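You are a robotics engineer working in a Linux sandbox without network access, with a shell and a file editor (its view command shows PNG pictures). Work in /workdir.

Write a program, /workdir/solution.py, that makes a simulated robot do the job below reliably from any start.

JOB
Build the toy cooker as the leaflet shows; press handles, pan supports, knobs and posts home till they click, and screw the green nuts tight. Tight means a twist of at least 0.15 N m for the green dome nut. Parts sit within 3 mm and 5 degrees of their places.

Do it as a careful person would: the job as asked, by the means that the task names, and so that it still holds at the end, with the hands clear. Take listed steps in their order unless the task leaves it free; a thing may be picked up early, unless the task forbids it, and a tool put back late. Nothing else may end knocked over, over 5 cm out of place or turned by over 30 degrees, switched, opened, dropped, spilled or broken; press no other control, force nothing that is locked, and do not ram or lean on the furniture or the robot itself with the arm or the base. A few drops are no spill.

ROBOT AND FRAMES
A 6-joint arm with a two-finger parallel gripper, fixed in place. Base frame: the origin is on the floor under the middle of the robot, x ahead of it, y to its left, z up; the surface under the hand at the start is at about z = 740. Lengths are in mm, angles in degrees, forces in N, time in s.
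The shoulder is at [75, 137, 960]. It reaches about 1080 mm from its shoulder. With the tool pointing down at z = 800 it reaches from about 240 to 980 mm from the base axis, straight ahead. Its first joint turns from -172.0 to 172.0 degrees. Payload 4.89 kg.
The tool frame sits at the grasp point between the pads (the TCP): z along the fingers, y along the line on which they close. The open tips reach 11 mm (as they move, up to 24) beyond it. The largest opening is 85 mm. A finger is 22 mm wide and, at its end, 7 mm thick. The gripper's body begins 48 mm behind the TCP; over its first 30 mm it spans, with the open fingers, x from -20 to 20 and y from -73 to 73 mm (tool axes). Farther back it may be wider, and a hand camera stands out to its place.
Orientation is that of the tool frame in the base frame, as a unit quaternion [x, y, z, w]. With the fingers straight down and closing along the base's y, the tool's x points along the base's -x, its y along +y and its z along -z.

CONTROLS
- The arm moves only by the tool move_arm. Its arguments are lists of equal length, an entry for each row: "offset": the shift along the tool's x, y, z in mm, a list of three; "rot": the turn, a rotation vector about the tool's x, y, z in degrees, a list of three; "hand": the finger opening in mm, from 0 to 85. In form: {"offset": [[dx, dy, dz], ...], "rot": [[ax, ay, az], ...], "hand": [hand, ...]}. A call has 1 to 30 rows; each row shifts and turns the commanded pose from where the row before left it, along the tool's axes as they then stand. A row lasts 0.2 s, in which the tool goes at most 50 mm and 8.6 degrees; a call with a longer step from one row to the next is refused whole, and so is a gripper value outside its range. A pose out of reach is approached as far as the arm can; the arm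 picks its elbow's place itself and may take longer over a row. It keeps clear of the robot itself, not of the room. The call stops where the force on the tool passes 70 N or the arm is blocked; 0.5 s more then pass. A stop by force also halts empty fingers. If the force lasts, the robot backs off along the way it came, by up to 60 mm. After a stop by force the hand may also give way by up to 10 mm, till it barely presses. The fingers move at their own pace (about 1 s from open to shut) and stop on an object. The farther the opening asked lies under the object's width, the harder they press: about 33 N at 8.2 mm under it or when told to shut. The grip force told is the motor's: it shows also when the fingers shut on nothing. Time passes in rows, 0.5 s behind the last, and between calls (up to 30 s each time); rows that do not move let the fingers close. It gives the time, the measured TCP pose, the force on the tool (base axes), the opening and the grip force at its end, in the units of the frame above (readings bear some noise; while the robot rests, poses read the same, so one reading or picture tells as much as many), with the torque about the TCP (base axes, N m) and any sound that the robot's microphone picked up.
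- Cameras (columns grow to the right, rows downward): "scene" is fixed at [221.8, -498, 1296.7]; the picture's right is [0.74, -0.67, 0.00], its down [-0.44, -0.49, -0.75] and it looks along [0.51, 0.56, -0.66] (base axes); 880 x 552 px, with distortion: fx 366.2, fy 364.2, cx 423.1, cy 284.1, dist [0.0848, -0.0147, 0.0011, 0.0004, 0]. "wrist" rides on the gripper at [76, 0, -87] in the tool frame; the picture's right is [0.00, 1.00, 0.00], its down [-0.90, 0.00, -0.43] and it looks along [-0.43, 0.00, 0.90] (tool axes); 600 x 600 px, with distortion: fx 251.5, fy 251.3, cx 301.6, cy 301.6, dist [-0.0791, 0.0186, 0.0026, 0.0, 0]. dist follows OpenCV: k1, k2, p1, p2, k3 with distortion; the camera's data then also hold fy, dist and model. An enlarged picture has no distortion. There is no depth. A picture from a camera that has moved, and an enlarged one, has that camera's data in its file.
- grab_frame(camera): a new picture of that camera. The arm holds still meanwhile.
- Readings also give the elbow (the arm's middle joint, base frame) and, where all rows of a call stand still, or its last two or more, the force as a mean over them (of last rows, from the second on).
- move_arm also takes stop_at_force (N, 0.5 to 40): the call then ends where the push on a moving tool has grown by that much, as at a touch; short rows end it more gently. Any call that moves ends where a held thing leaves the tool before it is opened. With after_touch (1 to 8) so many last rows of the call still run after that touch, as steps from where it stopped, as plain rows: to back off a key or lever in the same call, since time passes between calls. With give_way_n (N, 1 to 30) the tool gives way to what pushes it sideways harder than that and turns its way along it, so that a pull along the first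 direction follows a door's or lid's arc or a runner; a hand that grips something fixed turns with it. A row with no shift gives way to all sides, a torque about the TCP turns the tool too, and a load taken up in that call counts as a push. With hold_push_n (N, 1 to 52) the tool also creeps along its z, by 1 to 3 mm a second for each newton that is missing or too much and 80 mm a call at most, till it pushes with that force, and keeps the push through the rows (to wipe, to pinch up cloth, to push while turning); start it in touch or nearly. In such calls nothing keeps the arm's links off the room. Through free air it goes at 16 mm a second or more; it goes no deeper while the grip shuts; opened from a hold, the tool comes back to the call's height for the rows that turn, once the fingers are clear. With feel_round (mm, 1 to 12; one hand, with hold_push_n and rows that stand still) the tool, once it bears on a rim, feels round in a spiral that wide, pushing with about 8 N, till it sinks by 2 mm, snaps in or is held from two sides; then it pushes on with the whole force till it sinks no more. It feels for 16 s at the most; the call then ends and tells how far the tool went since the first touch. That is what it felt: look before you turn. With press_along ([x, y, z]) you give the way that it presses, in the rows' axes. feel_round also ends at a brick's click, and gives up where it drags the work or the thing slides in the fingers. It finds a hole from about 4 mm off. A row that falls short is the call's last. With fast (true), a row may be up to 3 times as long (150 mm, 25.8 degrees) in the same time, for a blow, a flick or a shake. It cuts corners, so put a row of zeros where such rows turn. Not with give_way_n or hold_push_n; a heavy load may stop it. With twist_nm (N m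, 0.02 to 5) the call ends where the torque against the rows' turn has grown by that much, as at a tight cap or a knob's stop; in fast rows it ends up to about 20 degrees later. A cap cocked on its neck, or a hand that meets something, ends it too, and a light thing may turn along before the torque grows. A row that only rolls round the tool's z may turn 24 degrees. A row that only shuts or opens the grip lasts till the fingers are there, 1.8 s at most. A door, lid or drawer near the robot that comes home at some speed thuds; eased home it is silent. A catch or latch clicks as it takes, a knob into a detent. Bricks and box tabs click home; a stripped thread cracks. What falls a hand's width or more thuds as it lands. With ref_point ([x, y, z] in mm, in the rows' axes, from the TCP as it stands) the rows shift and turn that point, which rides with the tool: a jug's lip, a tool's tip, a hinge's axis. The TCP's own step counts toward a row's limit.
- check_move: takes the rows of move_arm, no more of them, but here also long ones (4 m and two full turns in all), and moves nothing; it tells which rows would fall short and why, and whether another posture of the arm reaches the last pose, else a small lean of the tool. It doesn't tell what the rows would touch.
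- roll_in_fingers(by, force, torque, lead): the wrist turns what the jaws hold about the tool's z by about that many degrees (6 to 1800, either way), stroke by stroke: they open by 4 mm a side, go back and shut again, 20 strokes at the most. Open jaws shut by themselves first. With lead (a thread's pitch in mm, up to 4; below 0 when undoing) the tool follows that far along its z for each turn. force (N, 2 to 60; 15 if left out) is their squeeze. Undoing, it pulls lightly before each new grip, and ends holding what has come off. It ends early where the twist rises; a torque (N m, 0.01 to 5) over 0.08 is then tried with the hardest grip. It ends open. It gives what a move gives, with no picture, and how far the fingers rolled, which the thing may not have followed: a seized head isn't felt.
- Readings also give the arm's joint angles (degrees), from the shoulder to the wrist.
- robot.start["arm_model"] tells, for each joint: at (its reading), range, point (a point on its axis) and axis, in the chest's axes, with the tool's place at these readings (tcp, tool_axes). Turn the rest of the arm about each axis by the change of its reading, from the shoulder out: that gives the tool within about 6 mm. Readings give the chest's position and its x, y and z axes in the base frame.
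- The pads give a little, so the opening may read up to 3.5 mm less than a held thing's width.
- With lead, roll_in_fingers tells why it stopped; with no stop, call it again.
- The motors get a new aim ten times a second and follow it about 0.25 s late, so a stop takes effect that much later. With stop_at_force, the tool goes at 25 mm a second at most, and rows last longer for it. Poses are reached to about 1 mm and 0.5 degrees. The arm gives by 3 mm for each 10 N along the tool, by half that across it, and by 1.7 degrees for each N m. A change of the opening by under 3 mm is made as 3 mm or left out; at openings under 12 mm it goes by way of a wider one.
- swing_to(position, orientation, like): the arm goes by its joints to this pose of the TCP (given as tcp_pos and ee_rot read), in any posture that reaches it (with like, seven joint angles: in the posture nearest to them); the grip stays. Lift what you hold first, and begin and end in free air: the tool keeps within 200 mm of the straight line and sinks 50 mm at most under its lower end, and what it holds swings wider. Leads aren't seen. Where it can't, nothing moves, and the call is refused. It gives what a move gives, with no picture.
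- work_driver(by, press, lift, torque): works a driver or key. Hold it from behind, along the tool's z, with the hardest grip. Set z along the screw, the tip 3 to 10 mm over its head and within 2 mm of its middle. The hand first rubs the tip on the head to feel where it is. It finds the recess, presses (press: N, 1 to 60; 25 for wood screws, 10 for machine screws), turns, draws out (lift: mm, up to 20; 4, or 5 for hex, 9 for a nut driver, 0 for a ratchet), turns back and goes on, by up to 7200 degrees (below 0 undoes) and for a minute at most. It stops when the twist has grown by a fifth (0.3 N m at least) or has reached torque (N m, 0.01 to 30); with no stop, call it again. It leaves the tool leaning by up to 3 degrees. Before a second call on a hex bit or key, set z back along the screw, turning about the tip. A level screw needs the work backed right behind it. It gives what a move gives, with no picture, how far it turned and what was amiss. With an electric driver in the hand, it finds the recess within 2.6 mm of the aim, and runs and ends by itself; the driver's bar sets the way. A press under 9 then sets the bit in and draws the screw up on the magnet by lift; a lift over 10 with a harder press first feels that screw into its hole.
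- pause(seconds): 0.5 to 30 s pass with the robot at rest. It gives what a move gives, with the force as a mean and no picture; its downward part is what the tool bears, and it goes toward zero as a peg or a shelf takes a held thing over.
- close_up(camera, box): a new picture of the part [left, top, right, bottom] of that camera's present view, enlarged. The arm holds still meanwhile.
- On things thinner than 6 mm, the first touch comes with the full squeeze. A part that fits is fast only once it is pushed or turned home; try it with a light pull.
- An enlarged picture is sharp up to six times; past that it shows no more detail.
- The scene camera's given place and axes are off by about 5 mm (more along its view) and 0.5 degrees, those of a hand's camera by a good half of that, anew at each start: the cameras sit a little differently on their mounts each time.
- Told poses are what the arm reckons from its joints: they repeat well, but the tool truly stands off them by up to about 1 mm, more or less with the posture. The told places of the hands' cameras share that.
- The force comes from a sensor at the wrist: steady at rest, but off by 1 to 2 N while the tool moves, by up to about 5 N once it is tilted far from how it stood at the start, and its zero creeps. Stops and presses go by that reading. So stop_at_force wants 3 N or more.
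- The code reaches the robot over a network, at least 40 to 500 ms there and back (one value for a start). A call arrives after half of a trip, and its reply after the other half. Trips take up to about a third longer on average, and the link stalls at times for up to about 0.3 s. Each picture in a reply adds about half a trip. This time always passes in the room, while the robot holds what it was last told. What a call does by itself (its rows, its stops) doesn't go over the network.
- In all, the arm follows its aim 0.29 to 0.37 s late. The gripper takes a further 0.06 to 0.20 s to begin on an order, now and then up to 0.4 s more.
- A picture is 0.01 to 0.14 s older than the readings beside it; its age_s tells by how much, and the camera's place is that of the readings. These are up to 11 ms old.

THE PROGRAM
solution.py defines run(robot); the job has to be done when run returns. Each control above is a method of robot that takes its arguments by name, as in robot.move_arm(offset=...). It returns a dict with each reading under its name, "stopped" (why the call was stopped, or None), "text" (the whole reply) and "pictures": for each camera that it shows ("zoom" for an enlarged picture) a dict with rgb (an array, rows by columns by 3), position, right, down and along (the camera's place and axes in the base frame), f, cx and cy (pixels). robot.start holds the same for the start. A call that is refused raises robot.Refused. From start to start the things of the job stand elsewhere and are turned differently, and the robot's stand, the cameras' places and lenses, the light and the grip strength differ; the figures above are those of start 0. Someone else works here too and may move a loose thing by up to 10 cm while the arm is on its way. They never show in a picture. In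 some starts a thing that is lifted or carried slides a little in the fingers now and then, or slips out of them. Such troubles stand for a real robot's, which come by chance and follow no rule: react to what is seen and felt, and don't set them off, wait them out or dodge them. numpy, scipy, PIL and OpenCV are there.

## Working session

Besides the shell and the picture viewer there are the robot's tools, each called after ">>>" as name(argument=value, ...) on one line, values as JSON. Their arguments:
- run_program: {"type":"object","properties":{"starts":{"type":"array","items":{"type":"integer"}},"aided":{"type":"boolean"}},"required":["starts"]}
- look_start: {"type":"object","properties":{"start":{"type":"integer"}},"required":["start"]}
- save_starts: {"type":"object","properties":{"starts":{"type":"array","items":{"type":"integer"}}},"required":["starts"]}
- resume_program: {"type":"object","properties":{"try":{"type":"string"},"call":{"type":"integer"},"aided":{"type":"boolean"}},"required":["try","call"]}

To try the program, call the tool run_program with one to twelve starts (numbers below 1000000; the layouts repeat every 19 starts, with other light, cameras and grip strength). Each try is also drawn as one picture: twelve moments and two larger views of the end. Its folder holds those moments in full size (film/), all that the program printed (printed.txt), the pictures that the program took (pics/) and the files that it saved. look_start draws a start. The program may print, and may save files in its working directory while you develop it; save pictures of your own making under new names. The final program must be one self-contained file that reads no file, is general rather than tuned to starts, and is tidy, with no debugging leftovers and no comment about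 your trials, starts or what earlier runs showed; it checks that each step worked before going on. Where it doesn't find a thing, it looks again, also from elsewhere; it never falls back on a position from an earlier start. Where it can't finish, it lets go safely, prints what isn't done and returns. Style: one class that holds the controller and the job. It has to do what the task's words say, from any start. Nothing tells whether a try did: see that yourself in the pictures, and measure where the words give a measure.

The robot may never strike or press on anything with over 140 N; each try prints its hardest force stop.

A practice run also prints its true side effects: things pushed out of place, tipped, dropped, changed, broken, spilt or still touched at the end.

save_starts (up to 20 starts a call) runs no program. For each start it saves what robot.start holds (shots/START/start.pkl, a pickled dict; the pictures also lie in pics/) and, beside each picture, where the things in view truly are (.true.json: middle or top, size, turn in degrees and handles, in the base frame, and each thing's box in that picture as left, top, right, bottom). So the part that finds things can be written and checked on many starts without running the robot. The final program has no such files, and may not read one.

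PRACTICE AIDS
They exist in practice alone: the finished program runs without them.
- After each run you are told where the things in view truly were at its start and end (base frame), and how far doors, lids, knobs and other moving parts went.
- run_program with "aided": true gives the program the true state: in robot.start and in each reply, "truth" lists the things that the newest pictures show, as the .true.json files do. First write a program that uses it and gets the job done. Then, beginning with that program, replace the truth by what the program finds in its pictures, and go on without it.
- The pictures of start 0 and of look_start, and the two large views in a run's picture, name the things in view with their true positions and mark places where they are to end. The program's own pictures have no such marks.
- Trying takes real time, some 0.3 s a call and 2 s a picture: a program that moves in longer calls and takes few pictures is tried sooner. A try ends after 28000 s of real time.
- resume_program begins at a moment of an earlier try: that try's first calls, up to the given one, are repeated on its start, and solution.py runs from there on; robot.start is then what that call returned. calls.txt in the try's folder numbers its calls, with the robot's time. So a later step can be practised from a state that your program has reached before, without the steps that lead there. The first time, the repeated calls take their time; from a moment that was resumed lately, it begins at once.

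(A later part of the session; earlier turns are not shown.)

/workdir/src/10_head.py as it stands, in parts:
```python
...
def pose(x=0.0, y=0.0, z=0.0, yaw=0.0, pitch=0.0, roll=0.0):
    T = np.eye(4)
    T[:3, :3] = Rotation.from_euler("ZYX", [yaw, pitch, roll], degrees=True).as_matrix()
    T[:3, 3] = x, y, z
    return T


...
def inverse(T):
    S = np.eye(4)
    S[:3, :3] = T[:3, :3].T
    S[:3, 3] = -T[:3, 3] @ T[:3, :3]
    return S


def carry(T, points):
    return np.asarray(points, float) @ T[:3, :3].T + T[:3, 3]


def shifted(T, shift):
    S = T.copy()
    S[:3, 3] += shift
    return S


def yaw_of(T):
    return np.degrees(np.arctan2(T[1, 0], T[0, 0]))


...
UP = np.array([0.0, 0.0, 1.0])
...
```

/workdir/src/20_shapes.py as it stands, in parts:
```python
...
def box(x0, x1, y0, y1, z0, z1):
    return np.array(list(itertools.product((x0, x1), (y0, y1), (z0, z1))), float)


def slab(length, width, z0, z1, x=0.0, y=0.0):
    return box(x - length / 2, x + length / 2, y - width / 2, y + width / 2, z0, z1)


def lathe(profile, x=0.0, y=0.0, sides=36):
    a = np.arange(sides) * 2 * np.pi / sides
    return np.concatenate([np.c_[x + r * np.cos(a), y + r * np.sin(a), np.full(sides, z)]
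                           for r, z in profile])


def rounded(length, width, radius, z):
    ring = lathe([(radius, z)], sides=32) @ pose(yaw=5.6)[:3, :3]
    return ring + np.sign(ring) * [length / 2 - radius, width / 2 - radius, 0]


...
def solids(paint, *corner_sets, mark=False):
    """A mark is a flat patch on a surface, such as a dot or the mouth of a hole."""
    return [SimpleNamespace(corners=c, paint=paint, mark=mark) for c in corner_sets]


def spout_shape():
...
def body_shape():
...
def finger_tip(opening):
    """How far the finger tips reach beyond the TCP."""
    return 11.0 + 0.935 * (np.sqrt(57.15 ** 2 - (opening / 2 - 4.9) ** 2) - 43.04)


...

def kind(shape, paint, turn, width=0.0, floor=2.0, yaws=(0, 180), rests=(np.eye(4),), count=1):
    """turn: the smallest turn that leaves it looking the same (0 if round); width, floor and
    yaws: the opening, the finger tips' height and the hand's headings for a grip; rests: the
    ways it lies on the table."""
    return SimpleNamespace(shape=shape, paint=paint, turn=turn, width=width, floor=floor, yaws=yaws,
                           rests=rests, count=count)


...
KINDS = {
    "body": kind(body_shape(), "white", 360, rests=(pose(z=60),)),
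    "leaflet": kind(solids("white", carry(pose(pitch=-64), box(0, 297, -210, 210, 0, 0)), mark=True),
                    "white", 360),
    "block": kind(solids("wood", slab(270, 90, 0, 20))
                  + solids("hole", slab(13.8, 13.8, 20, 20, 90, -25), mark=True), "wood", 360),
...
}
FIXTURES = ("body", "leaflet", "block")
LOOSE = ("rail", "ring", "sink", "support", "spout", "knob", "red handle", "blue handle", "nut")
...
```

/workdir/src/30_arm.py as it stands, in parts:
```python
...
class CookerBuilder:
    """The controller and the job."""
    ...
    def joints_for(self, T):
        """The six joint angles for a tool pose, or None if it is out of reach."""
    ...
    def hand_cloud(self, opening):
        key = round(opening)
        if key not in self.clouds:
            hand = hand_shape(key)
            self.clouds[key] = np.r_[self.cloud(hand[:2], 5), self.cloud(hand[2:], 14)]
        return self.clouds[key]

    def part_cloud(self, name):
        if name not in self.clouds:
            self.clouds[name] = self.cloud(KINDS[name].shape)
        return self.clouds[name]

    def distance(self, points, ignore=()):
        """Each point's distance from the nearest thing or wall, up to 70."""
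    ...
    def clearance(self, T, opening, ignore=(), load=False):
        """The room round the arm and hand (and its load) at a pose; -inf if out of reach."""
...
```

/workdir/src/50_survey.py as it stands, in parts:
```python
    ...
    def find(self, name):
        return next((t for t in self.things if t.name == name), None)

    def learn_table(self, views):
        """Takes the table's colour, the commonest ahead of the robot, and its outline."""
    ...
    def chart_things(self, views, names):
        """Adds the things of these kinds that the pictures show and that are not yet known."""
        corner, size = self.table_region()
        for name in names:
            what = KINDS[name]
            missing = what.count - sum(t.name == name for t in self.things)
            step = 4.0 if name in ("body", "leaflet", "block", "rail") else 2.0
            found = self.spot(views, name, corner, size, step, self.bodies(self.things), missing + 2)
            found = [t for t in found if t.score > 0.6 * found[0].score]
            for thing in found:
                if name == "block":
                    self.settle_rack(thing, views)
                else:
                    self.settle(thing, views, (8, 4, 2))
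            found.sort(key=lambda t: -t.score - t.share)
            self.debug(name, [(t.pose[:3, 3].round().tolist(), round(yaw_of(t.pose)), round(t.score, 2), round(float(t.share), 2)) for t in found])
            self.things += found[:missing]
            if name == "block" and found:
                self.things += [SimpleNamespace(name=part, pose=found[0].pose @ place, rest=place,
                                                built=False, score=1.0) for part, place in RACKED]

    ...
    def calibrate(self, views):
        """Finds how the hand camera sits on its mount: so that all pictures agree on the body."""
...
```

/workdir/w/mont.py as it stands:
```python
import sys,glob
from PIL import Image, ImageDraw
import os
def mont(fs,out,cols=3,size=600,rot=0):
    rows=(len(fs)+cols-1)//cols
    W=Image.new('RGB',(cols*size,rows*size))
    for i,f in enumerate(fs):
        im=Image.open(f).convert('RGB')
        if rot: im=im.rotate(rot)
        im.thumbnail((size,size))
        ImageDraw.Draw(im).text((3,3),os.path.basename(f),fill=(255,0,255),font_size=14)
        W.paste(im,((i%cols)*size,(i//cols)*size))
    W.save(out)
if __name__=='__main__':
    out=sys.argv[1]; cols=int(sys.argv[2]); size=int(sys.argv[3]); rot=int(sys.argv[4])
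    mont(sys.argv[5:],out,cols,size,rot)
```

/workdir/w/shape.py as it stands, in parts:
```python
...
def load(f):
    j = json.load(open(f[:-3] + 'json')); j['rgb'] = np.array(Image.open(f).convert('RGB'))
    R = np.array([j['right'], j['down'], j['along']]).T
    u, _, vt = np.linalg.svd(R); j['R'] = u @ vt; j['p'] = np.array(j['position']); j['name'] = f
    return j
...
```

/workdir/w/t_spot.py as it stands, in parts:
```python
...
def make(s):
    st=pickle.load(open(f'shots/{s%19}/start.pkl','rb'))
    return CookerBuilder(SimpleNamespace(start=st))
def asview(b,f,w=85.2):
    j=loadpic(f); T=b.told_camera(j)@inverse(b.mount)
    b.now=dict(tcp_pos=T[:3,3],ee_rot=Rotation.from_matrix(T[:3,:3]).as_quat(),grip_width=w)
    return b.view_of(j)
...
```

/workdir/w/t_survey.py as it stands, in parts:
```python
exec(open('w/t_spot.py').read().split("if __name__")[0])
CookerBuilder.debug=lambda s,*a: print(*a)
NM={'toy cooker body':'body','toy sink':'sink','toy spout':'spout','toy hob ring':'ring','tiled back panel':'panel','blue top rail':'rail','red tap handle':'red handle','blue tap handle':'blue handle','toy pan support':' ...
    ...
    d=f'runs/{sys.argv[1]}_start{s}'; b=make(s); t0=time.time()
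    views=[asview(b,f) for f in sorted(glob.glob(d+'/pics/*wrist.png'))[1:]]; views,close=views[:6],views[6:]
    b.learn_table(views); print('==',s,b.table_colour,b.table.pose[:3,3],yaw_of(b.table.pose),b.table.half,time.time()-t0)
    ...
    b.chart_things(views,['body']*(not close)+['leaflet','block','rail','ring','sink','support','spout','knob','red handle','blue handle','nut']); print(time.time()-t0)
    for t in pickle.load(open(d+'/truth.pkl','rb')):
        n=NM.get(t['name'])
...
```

```bash
cd /workdir; for s in 11 12 13 14 15 16 17 18; do grep -E "calib|mount" runs/011_start$s/log.txt | sed -n '1p;3,4p' | cut -c8-; done
cat > w/lay.py <<'EOF'
# builds w/layouts.pkl: the survey state of each layout
exec(open('w/t_survey.py').read().split("if __name__")[0])
CookerBuilder.debug=lambda s,*a: None
out={}
for s in range(19):
    d=f'runs/{"009" if s<10 else "010" if s==10 else "011"}_start{s}'; b=make(s)
    if s>10: b.__dict__.update(pickle.load(open(d+'/state_24.pkl','rb')))
    else:
        views=[asview(b,f) for f in sorted(glob.glob(d+'/pics/*wrist.png'))[1:]]; views,close=views[:6],views[6:]
        b.learn_table(views)
        if close: b.chart_things(views,FIXTURES); b.calibrate(close); b.things=[b.find('body')]
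        b.chart_things(views,(FIXTURES[1:] if close else FIXTURES)+LOOSE)
        b.find('body').pose[2,3]=800
    out[s]=dict(things=b.things,table=b.table)
    if s<10: continue
    E=[]
    for t in pickle.load(open(d+'/truth.pkl','rb')):
        n=NM.get(t['name'])
        if not n: continue
        def ctr(x):
            p=np.concatenate([q.corners for q in KINDS[n].shape]); return carry(x.pose,(p.min(0)+p.max(0))/2)
        x=min([x for x in b.things if x.name==n],key=lambda x:np.linalg.norm(ctr(x)[:2]-t['centre'][:2]))
        e=ctr(x)[:2]-t['centre'][:2]; tu=KINDS[n].turn; dy=(yaw_of(x.pose)-t['yaw']+tu/2)%tu-tu/2 if tu else 0
        if np.abs(e).max()>2.5 or abs(dy)>2.5: print(s,'BAD',n,e,round(dy,1))
        E.append(e)
    print(s,np.mean(E,0),np.std(E,0),'min share',min((round(float(t.share),2),t.name) for t in b.things if hasattr(t,'share')))
pickle.dump(out,open('w/layouts.pkl','wb'))
EOF
python3 w/lay.py
```

```text
 calibration shares [0.94, 0.92, 0.91, 0.93, 0.99, 0.96]
 calibration shares [0.94, 0.92, 0.91, 0.92, 0.99, 0.96]
 mount [  0.12  -0.28   7.31  -0.16  -0.23   0.4  715.44 -16.62 799.77 -89.37] rms px 0.2
 calibration shares [0.96, 0.92, 0.95, 0.96, 0.96, 0.96]
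 calibration shares [0.96, 0.92, 0.95, 0.96, 0.97, 0.96]
 mount [  2.55   0.8    1.28   0.06  -0.18   0.23 687.24 -45.04 800.59 -84.65] rms px 0.18
 calibration shares [0.98, 0.97, 0.96, 0.93, 0.95, 0.96]
 calibration shares [0.98, 0.97, 0.96, 0.93, 0.95, 0.96]
 mount [  -0.45    1.03   -2.72    0.18    0.29    0.16  560.63 -157.04  800.04  152.62] rms px 0.15
 calibration shares [0.93, 0.96, 0.9, 0.94, 0.98, 0.94]
 calibration shares [0.93, 0.95, 0.9, 0.94, 0.98, 0.94]
 mount [ -1.49   0.52   0.08   0.13   0.06  -0.21 729.43  60.94 799.91 -87.05] rms px 0.23
 calibration shares [0.95, 0.96, 0.96, 0.97, 0.99, 0.96]
 calibration shares [0.95, 0.96, 0.96, 0.97, 0.98, 0.96]
 mount [   1.32   -0.59   -0.14   -0.24   -0.32    0.59  609.46 -151.12  800.87 -107.15] rms px 0.11
 calibration shares [1.0, 0.97, 0.94, 0.95, 1.0, 1.0]
 calibration shares [1.0, 0.97, 0.94, 0.95, 1.0, 1.0]
 mount [ -1.68   1.26   1.06  -0.06   0.2   -0.55 753.06  14.82 800.18  12.11] rms px 0.17
 calibration shares [0.96, 0.92, 0.93, 0.97, 1.0, 0.96]
 calibration shares [0.95, 0.92, 0.93, 0.97, 1.0, 0.96]
 mount [ -2.33  -1.13   3.48  -0.01   0.14  -0.12 713.87 -99.94 800.01 -89.85] rms px 0.23
 calibration shares [0.94, 0.92, 0.89, 0.94, 0.96, 0.96]
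 calibration shares [0.94, 0.92, 0.89, 0.94, 0.96, 0.96]
 mount [   1.44    1.75   -2.14    0.2    -0.32    0.39  667.25 -104.11  800.71  -90.99] rms px 0.16Traceback (most recent call last):
  File "/workdir/w/lay.py", line 2, in <module>
    exec(open('w/t_survey.py').read().split("if __name__")[0])
    ~~~~^^^^^^^^^^^^^^^^^^^^^^^^^^^^^^^^^^^^^^^^^^^^^^^^^^^^^^
  File "<string>", line 1
    exec(open('w/t_spot.py').read().split("
                                          ^
SyntaxError: unterminated string literal (detected at line 1)
```

```bash
cd /workdir; python3 - <<'EOF'
a=open('w/t_spot.py').read().split("if __name__")[0]
b=open('w/t_survey.py').read().split("\n",1)[1]
h,m=b.split("if __name__")
open('w/h.py','w').write(a+h)
open('w/t_survey.py','w').write("exec(open('w/h.py').read())\nif __name__"+m)
s=open('w/lay.py').read().replace("""exec(open('w/t_survey.py').read().split("if __name__")[0])""","exec(open('w/h.py').read())")
open('w/lay.py','w').write(s)
EOF
python3 w/lay.py
```

```text
10 BAD spout [-2.64 -4.13] 0.9
10 [-1.51 -0.96] [0.7  1.09] min share (0.22, 'body')
11 BAD spout [1.47 2.06] -4.5
11 BAD support [-0.68  0.76] 3.9
11 [-0.22  1.05] [0.97 0.44] min share (0.19, 'body')
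12 [ 0.8 -0.6] [0.35 0.57] min share (0.51, 'body')
13 [0.94 0.  ] [0.59 0.61] min share (0.44, 'body')
14 BAD spout [-1.96  2.39] -11.2
14 BAD support [-2.1   3.55] 1.0
14 [-1.36  1.34] [0.43 0.98] min share (0.46, 'body')
15 BAD spout [-0.6  -1.38] -4.9
15 [-0.15 -0.87] [0.61 0.69] min share (0.34, 'body')
16 BAD spout [-4.13 -0.27] 3.2
16 [ 0.09 -1.01] [1.56 0.74] min share (0.41, 'spout')
17 BAD spout [-2.82 -0.6 ] -0.1
17 BAD blue handle [-2.66 -0.63] 0
17 BAD nut [-2.53  0.54] 0
17 [-1.63  0.16] [0.72 0.59] min share (0.42, 'body')
18 BAD spout [-3.44 -1.56] 2.9
18 BAD ring [ 1.68 -2.66] 0
18 BAD support [-0.81 -1.05] 3.4
18 BAD knob [ 2.62 -1.05] 0
18 [ 0.3  -1.21] [1.45 0.77] min share (0.43, 'spout')
```

```bash
cd /workdir; python3 - <<'EOF'
s=open('src/20_shapes.py').read()
a=s.index('def kind('); b=s.index('FIXTURES =')
s=s[:a]+'''def grip(width, floor, yaw, lean=0.0, along=0.0, cost=0.0):
    """A way to hold a thing that lies on the table: the tool's pose, with the lowest corner of
    the pads at the height floor. The tool leans about the line on which the fingers close."""
    side = np.sign(lean)
    T = (pose(yaw=yaw) @ pose(along + side * 11 * (1 - abs(lean) / 45), 0, floor, pitch=180 + lean)
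         @ pose(11 * side, 0, -finger_tip(width - 2)))
    return SimpleNamespace(pose=T, width=width, lean=lean, cost=cost)


def grips(width, floor, yaws=(0, 180), leans=(0, -12, 12, -22, 22, -32, 32, -40), along=0.0, cost=0.0):
    return [grip(width, floor, yaw, lean, along, cost + abs(lean) / 4)
            for lean in leans for yaw in yaws]


def spout_grips():
    """The spout lies on its side, so the hand leans toward its tenon, and the other way when it
    sets it upright."""
    found = []
    for yaw, lean, cost in ((180, 45, 0), (180, 52, 1), (180, 40, 1), (180, 58, 3), (0, -28, 4),
                            (0, -20, 5), (0, -36, 5)):
        corner = max(18.5, 22 * np.cos(np.radians(lean)) + 4) + 11 * (1 - abs(lean) / 45)
        found.append(grip(18.6, 2.0, yaw, lean, corner if yaw else -corner, cost))
    return found + grips(18.6, 2.0, (0,), (0, -12, 12, 22, 32), -17, 8) \\
        + grips(18.6, 2.0, (180,), (0, -12, 12, -22, 22, -32, 32), 17, 8)


def kind(shape, paint, turn, holds=(), entry=0.0, clicks=False, rests=(np.eye(4),), count=1):
    """turn: the smallest turn that leaves it looking the same (0 if round); holds: the grips for
    it; entry: how far over its seat it first meets it; rests: the ways it lies on the table."""
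    return SimpleNamespace(shape=shape, paint=paint, turn=turn, holds=holds, entry=entry,
                           clicks=clicks, rests=rests, count=count)


ANY_YAW = range(0, 360, 15)
HANDLE = lathe([(12, 0), (12, 15), (11.2, 17.2), (9, 18)])
DOME = [(13, 0)] + [(13 * np.cos(a), 12 + 13.5 * np.sin(a)) for a in np.linspace(0, 1.5, 7)]
SPOUT_RESTS = [pose(z=10.6, pitch=-3.3, roll=6 * s) @ pose(roll=90 * (s - 1)) @ pose(pitch=-90)
               for s in (1, -1)]
KINDS = {
    "body": kind(body_shape(), "white", 360, rests=(pose(z=60),)),
    "leaflet": kind(solids("white", carry(pose(pitch=-64), box(0, 297, -210, 210, 0, 0)), mark=True),
                    "white", 360),
    "block": kind(solids("wood", slab(270, 90, 0, 20))
                  + solids("hole", slab(13.8, 13.8, 20, 20, 90, -25), mark=True), "wood", 360),
    "rail": kind(solids("blue", slab(300, 34, 0, 10))
                 + solids("hole", *[lathe([(3.6, 10)], x) for x in (-132, 132)], mark=True),
                 "blue", 180, grips(34, 2, along=-20), entry=19),
    "ring": kind(solids("red", lathe([(28, 0), (28, 9.2), (27.2, 10)]))
                 + solids("hole", lathe([(7.6, 10)]), mark=True),
                 "red", 0, grips(56, 2, ANY_YAW), entry=18.5, count=2),
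    "sink": kind(solids("steel", np.r_[rounded(84, 57.8, 8, 32), rounded(84, 57.8, 8, 30),
                                       rounded(73, 52, 8, 0)])
                 + solids("hole", lathe([(7, 4.5)]), mark=True), "steel", 180, grips(57.8, 22), entry=19),
    "support": kind(solids("dark", lathe([(10.7, 0), (10.7, 11.5)]), slab(57.6, 5.6, 1, 12.8),
                           slab(5.6, 57.6, 1, 12.8)), "dark", 90,
                    grips(30, 3, range(45, 360, 90), (0,)) + grips(57.6, 2.5, range(0, 360, 90), cost=3),
                    entry=8.5, clicks=True, count=2),
    "spout": kind(spout_shape(), "steel", 360, spout_grips(), entry=14, rests=SPOUT_RESTS),
    "knob": kind(solids("yellow", lathe([(14.8, 0), (14.8, 15.5), (12.5, 18)])), "yellow", 0,
                 grips(29.5, 3, ANY_YAW), entry=10, clicks=True, count=2),
    "red handle": kind(solids("red", HANDLE), "red", 0, grips(24, 3, ANY_YAW), entry=10, clicks=True),
    "blue handle": kind(solids("blue", HANDLE), "blue", 0, grips(24, 3, ANY_YAW), entry=10, clicks=True),
    "nut": kind(solids("green", lathe(DOME)), "green", 0, grips(26, 3, ANY_YAW), entry=9, count=2),
    "post": kind(solids("wood", slab(22, 6.6, 0, 90, y=-6.6), slab(22, 6.6, 0, 90, y=6.6),
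                        slab(12, 8, 0, 90), slab(16, 12, -15, 0))
                 + solids("stud", lathe([(3, 90), (3, 108), (2, 109)])), "wood", 180, grips(20, 56),
                 entry=15, clicks=True, count=2),
    "panel": kind(solids("wood", slab(250, 5, 0, 88)), "wood", 180, grips(5, 60, along=-20), entry=90),
}

# The leaflet's steps: each part and its seat, from the middle of the body's top (x to the
# cooker's right, y to its back).
STEPS = (("sink", pose(-85, -35, -19)), ("spout", pose(-85, 25)),
         ("red handle", pose(-128, 25)), ("blue handle", pose(-42, 25)),
         ("ring", pose(33, 12)), ("ring", pose(108, 12)),
         ("support", pose(33, 12, 10)), ("support", pose(108, 12, 10)),
         ("knob", pose(33, -62)), ("knob", pose(108, -62)),
         ("post", pose(-132, 78)), ("post", pose(132, 78)),
         ("panel", pose(0, 78)), ("rail", pose(0, 78, 90)),
         ("nut", pose(-132, 78, 100)), ("nut", pose(132, 78, 100)))
'''+s[b:]
open('src/20_shapes.py','w').write(s)
s=open('src/50_survey.py').read()
s=s.replace("pose=found[0].pose @ place, rest=place,","pose=found[0].pose @ place, rest=np.eye(4),")
open('src/50_survey.py','w').write(s)
EOF
cat > src/60_plan.py <<'EOF'

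    # --------------------------------------------------------------------------------- planning

    @staticmethod
    def ajar(hold):
        """The opening with which the fingers come to a thing and leave it."""
        return min(max(hold.width + 14, 24), 85)

    @staticmethod
    def hand_on(thing, hold):
        return thing.pose @ inverse(thing.rest) @ hold.pose

    def lookout(self, thing, T):
        """The pose back from a grip at which the finger tips are clear over the thing."""
        top = carry(thing.pose, self.part_cloud(thing.name))[:, 2].max()
        return T @ pose(z=-max(55, (top + 45 - T[2, 3]) / -T[2, 2]))

    def room_to_take(self, thing, hold):
        T = self.hand_on(thing, hold)
        room = self.clearance(T, self.ajar(hold), [thing])
        for S in (self.lookout(thing, T), shifted(T, 40 * UP)):
            if room > 0:
                room = min(room, self.clearance(S, self.ajar(hold), [thing]))
        return room

    def best_seat(self, name, seat, load, hold):
        """Of the turns that give the same seat, the one with most room for the hand."""
        what, body = KINDS[name], self.find("body")
        best, best_room, best_score = None, -np.inf, -np.inf
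        below = [body] + [t for t in self.things if t.built and self.bears(t, name, seat)]
        for yaw in range(0, 360, what.turn or 15):
            place = seat @ pose(yaw=yaw)
            T = body.pose @ place @ inverse(load)
            room = self.clearance(T, self.ajar(hold), below)
            high = shifted(T, (what.entry + 25) * UP)
            if room > 0:
                room = min(room, self.clearance(high, self.ajar(hold), below))
            if room > 0:
                hand = carry(inverse(body.pose) @ T, self.hand_cloud(self.ajar(hold)))
                tips = carry(place @ inverse(load), [0, 0, 0])
                far = np.linalg.norm(hand - tips, axis=1) > 45
                room = min(room, self.distance(carry(body.pose, hand[far])).min(), hand[:, 2].min() + 12)
                score = min(room, 20) - abs(self.joints_for(T)[5]) / 60
                if score > best_score:
                    best, best_room, best_score = place, room, score
        return best, best_room

    def bears(self, thing, name, seat):
        """Whether a part that is built in carries the one that goes to this seat."""
        return (name, thing.name) in (("support", "ring"), ("rail", "panel"), ("nut", "rail"))

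    def plan(self, thing, seat):
        """The best grip for taking a thing to its seat and its score, or None."""
        best, best_score, rooms = None, -np.inf, {}
        for hold in sorted(KINDS[thing.name].holds, key=lambda h: h.cost):
            if 12 - hold.cost <= best_score or (thing.name == "nut" and hold.lean):
                break
            room = self.room_to_take(thing, hold)
            if room < 1.5:
                continue
            T = self.hand_on(thing, hold)
            key = (hold.width, hold.lean, 0 if KINDS[thing.name].turn < 360 else id(hold))
            if key not in rooms:
                rooms[key] = self.best_seat(thing.name, seat, inverse(T) @ thing.pose, hold)[1]
            room = min(room, rooms[key], 12)
            score = room - hold.cost - abs(self.joints_for(T)[5]) / 200
            if room >= 1.5 and score > best_score:
                best, best_score = hold, score
        return best, best_score
EOF
cat > w/t_plan.py <<'EOF'
exec(open('w/h.py').read())
L=pickle.load(open('w/layouts.pkl','rb'))
for s in (map(int,sys.argv[1:]) if sys.argv[1:] else range(19)):
    b=make(s); b.__dict__.update(L[s]); out=[]; t0=time.time()
    for t in b.things:
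        if t.name in('post','panel'): t.rest=np.eye(4)
    for name,seat in STEPS:
        c=[(b.plan(t,seat),t) for t in b.things if t.name==name and not t.built]
        (h,sc),t=max(c,key=lambda x:x[0][1])
        if h is None: out.append(f'{name}:NONE({max(b.room_to_take(t,h) for h in KINDS[name].holds):.0f})')
        elif h.cost>0 or sc<7: out.append(f'{name}:{h.lean},{sc+h.cost:.0f}')
        t.pose=b.find('body').pose@seat; t.built=True; t.rest=np.eye(4)
    print(s,round(time.time()-t0),' '.join(out))
EOF
python3 w/t_plan.py
```

```text
0 7 spout:58,5 ring:0,6 ring:0,6
1 8 spout:NONE(31) ring:0,6 ring:0,6 support:-12,12 knob:-12,12
2 8 sink:0,7 spout:45,6 ring:0,6 ring:0,6 rail:0,6
3 7 sink:0,7 spout:NONE(28) ring:0,6 ring:0,6 rail:NONE(1)
4 7 sink:0,7 spout:-20,8 ring:0,6 ring:0,6 rail:NONE(-8) nut:NONE(17)
5 7 sink:0,7 spout:45,5 ring:0,6 ring:0,6 knob:-12,12
6 7 sink:0,7 spout:-20,8 ring:0,6 ring:0,6
7 8 spout:-28,1 ring:0,6 ring:0,6
8 7 sink:-12,7 spout:NONE(-inf) blue handle:-32,7 ring:0,6 ring:0,6 nut:NONE(45)
9 8 sink:0,7 spout:45,5 ring:0,6 ring:0,6 support:-12,12 knob:-12,12
10 7 sink:0,7 spout:-20,8 ring:0,6 ring:0,6 knob:-32,12 rail:22,8 nut:NONE(56)
11 7 sink:0,7 spout:NONE(57) ring:0,6 ring:0,6 nut:NONE(55)
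12 8 sink:0,7 spout:-28,7 ring:0,6 ring:0,6 support:-12,12 rail:0,6
13 7 sink:0,7 spout:NONE(53) ring:0,6 ring:0,6 support:-12,10
14 7 sink:0,7 spout:NONE(54) ring:0,6 ring:0,6 rail:0,6
15 7 sink:0,7 spout:40,4 ring:0,6 ring:0,6 support:-22,12 support:NONE(-inf) nut:NONE(56)
16 7 sink:0,7 spout:NONE(-8) blue handle:-22,7 ring:0,6 ring:0,6 nut:NONE(56)
17 7 spout:45,5 ring:0,6 ring:0,6
18 6 spout:NONE(-inf) ring:0,6 ring:-12,6 nut:NONE(56)
```

```bash
cd /workdir; ls src; cat > w/t_far.py <<'EOF'
exec(open('w/h.py').read())
L=pickle.load(open('w/layouts.pkl','rb'))
for s in range(19):
    b=make(s); b.__dict__.update(L[s]); t=b.find('spout'); P=t.pose@inverse(t.rest); p=P[:2,3]-b.shoulder[:2]
    rad=np.degrees(np.arctan2(p[1],p[0])); B=b.find('body').pose
    side=int(np.sign(carry(t.rest,[0,-34,0])[1]))
    print(s,'r %.0f tenon-vs-radial %.0f side %d body yaw %.0f'%(np.linalg.norm(p),(yaw_of(P)-rad+180)%360-180,side,yaw_of(B)),
      'take',[int(max(b.room_to_take(t,h),-99)) for h in KINDS['spout'].holds[:7]],max(int(max(b.room_to_take(t,h),-99)) for h in KINDS['spout'].holds[7:]))
    for t2 in b.things:
        if t2.name=='sink': t2.pose=B@STEPS[0][1]; t2.built=True
    print('      seat',[[int(max(b.best_seat('spout',STEPS[1][1],inverse(h.pose)@r,h)[1],-99)) for h in KINDS['spout'].holds[:7]] for r in (t.rest,)])
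print(b.joint_range)
EOF
python3 w/t_far.py
```

```text
10_head.py
20_shapes.py
30_arm.py
40_vision.py
50_survey.py
60_plan.py
dev_run1.py
dev_survey.py
dev_tail.py
0 r 635 tenon-vs-radial 79 side 1 body yaw -170 take [34, 28, 38, 16, 44, 47, 37] 36
      seat [[-99, -99, -99, 5, -99, -99, -99]]
1 r 851 tenon-vs-radial -136 side 1 body yaw 61 take [-99, -99, -99, -99, -99, -99, -99] 31
      seat [[5, 5, 5, 5, 7, -99, 6]]
2 r 605 tenon-vs-radial -145 side 1 body yaw -90 take [25, 11, 34, 9, 37, 50, 19] 57
      seat [[5, 5, 5, 5, 7, 8, 6]]
3 r 494 tenon-vs-radial 127 side 1 body yaw -87 take [-6, -10, -3, -15, -4, 2, -11] 27
      seat [[5, 5, 5, 5, 7, -99, 6]]
4 r 835 tenon-vs-radial 16 side 1 body yaw -91 take [-16, -28, -7, -39, -4, 11, -22] 25
      seat [[5, 5, 5, 5, 7, 8, 6]]
5 r 743 tenon-vs-radial 40 side 1 body yaw 18 take [34, 28, 38, 16, 46, 50, 37] 57
      seat [[5, 5, 5, 5, 7, 8, 6]]
6 r 744 tenon-vs-radial 6 side 1 body yaw -91 take [-16, -24, -7, -42, -4, 11, -22] 45
      seat [[5, 5, 5, 5, 7, 8, 6]]
7 r 916 tenon-vs-radial 19 side 1 body yaw 106 take [-31, -52, -13, -49, 25, 26, 2] 34
      seat [[-99, 1, -99, 5, 1, -99, 2]]
8 r 1004 tenon-vs-radial 66 side 1 body yaw -8 take [-99, -99, -99, -99, -99, -99, -99] -99
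      seat [[5, 5, 5, 5, -99, -99, -99]]
9 r 572 tenon-vs-radial -36 side 1 body yaw -90 take [30, 28, 33, 16, 37, 34, 35] 36
      seat [[5, 5, 5, 5, 7, 8, 6]]
10 r 869 tenon-vs-radial -17 side 1 body yaw -98 take [-99, -99, -99, -99, -4, 11, -22] 45
      seat [[5, 5, 5, 5, 7, 8, 6]]
11 r 800 tenon-vs-radial 146 side 1 body yaw -89 take [-99, -99, -99, -99, -99, -99, -99] 56
      seat [[5, 5, 5, 5, 7, 8, 6]]
12 r 863 tenon-vs-radial 13 side 1 body yaw -85 take [-15, -38, -6, -43, 11, 12, 1] 51
      seat [[5, 5, 5, 5, 7, -99, 6]]
13 r 874 tenon-vs-radial 174 side 1 body yaw 153 take [-99, -99, -99, -99, -99, -99, -99] 52
      seat [[-99, -99, -99, -99, -99, -99, 1]]
14 r 924 tenon-vs-radial 145 side 1 body yaw -87 take [-99, -99, -99, -99, -99, -99, -99] 53
      seat [[5, 5, 5, 5, 7, 8, 6]]
15 r 757 tenon-vs-radial -45 side 1 body yaw -107 take [-2, -1, 4, -8, 4, 4, 0] 57
      seat [[5, 5, 5, 5, 7, 8, 6]]
16 r 1031 tenon-vs-radial -38 side 1 body yaw 12 take [-30, -33, -24, -45, -99, -99, -7] -99
      seat [[5, 5, 5, 5, 7, 8, 6]]
17 r 521 tenon-vs-radial -60 side 1 body yaw -90 take [34, 28, 35, 16, 34, 34, 35] 33
      seat [[5, 5, 5, 5, 7, -99, 6]]
18 r 978 tenon-vs-radial -95 side 1 body yaw -91 take [-99, -99, -99, -99, -99, -99, -99] -99
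      seat [[5, 5, 5, 5, 7, -99, 6]]
[[-166.  166.]
 [ -91.  108.]
 [  18.  160.]
 [ -62.  269.]
 [  25.  155.]
 [-171.  171.]]
```

```bash
cd /workdir; cat > w/t_far2.py <<'EOF'
exec(open('w/h.py').read())
L=pickle.load(open('w/layouts.pkl','rb'))
for s in (13,7,0,8):
    b=make(s); b.__dict__.update(L[s]); t=b.find('spout'); body=b.find('body'); B=body.pose
    for t2 in b.things:
        if t2.name=='sink': t2.pose=B@STEPS[0][1]; t2.built=True
    rng=b.joint_range.copy()
    for h in KINDS['spout'].holds[:7]:
        T=B@STEPS[1][1]@inverse(t.rest)@h.pose
        b.joint_range=np.array([[-999,999]]*6); q=b.joints_for(T); q2=b.joints_for(shifted(T,39*UP))
        H=carry(T,b.hand_cloud(b.ajar(h)))
        near=min((round(b.distance(H,[x for x in b.things if x is not y]).min()),y.name) for y in b.things if y is not body)
        print(s,h.lean,T[:3,2],None if q is None else q.round(),q2 is not None,round(max(-99,b.clearance(T,b.ajar(h),[body]))),near)
EOF
python3 w/t_far2.py; python3 w/mont.py w/a.png 2 700 0 $(ls runs/011_start16/pics/*wrist.png | sed -n '6,7p')
```

```text
13 45 [-0.62  0.41 -0.67] [-34.  56.  53.  61.  90. 180.] True 6 (6, 'sink')
13 52 [-0.55  0.36 -0.75] [-34.  51.  62.  72.  90. 180.] True 5 (5, 'sink')
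13 40 [-0.67  0.44 -0.6 ] [-34.  60.  47.  54.  90. 180.] True 6 (6, 'sink')
13 58 [-0.48  0.32 -0.82] [-34.  47.  69.  80.  90. 180.] True 5 (5, 'sink')
13 -28 [-0.76  0.5  -0.42] [-34.  71.  29.  35.  90.  -0.] True -27 (7, 'sink')
13 -20 [-0.8   0.53 -0.29] [-34.  83.   9.  19.  90.  -0.] False -53 (8, 'sink')
13 -36 [-0.7   0.46 -0.54] [-34.  64.  41.  48.  90.  -0.] True 2 (6, 'sink')
7 45 [-0.12  0.74 -0.67] [ -48.   46.   75.   77.   66. -157.] True -1 (-1, 'panel')
7 52 [-0.11  0.65 -0.75] [ -47.   42.   80.   86.   68. -153.] True 1 (1, 'panel')
7 40 [-0.13  0.79 -0.6 ] [ -48.   49.   71.   71.   65. -159.] True -1 (-1, 'panel')
7 58 [-0.1   0.57 -0.82] [ -46.   39.   84.   93.   71. -150.] True 5 (5, 'panel')
7 -28 [-0.15  0.9  -0.42] [-49.  56.  62.  55.  62.  14.] True 2 (2, 'panel')
7 -20 [-0.16  0.94 -0.29] [-50.  61.  55.  45.  61.  10.] True -2 (-2, 'panel')
7 -36 [-0.14  0.83 -0.54] [-49.  51.  68.  66.  64.  19.] True 2 (2, 'panel')
0 45 [-0.74 -0.06 -0.67] None False -99 (6, 'sink')
0 52 [-0.66 -0.05 -0.75] [-14.  73.  19.  52. 102. 166.] True 5 (5, 'sink')
0 40 [-0.8  -0.06 -0.6 ] None False -99 (6, 'sink')
0 58 [-0.58 -0.04 -0.82] [-14.  64.  35.  65. 100. 165.] True 5 (5, 'sink')
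0 -28 [-0.91 -0.07 -0.42] None False -99 (-1, 'leaflet')
0 -20 [-0.96 -0.07 -0.29] None False -99 (-16, 'leaflet')
0 -36 [-0.84 -0.06 -0.54] None False -99 (6, 'sink')
8 45 [ 0.72 -0.19 -0.67] [-27.  38. 128. 213.  81.  -8.] True 6 (6, 'sink')
8 52 [ 0.64 -0.16 -0.75] [-26.  34. 126. 201.  82.  -9.] True 5 (5, 'sink')
8 40 [ 0.78 -0.2  -0.6 ] [-27.  41. 128. 222.  80.  -8.] True 6 (6, 'sink')
8 58 [ 0.56 -0.14 -0.82] [-26.  32. 123. 190.  84.  -9.] True 5 (5, 'sink')
8 -28 [ 0.88 -0.23 -0.42] [-28.  50. 128. 242.  78. 174.] True 7 (7, 'sink')
8 -20 [ 0.93 -0.24 -0.29] [-28.  56. 126. 254.  77. 176.] True 8 (8, 'sink')
8 -36 [ 0.82 -0.21 -0.54] [-27.  44. 129. 229.  79. 173.] True 6 (6, 'sink')
```

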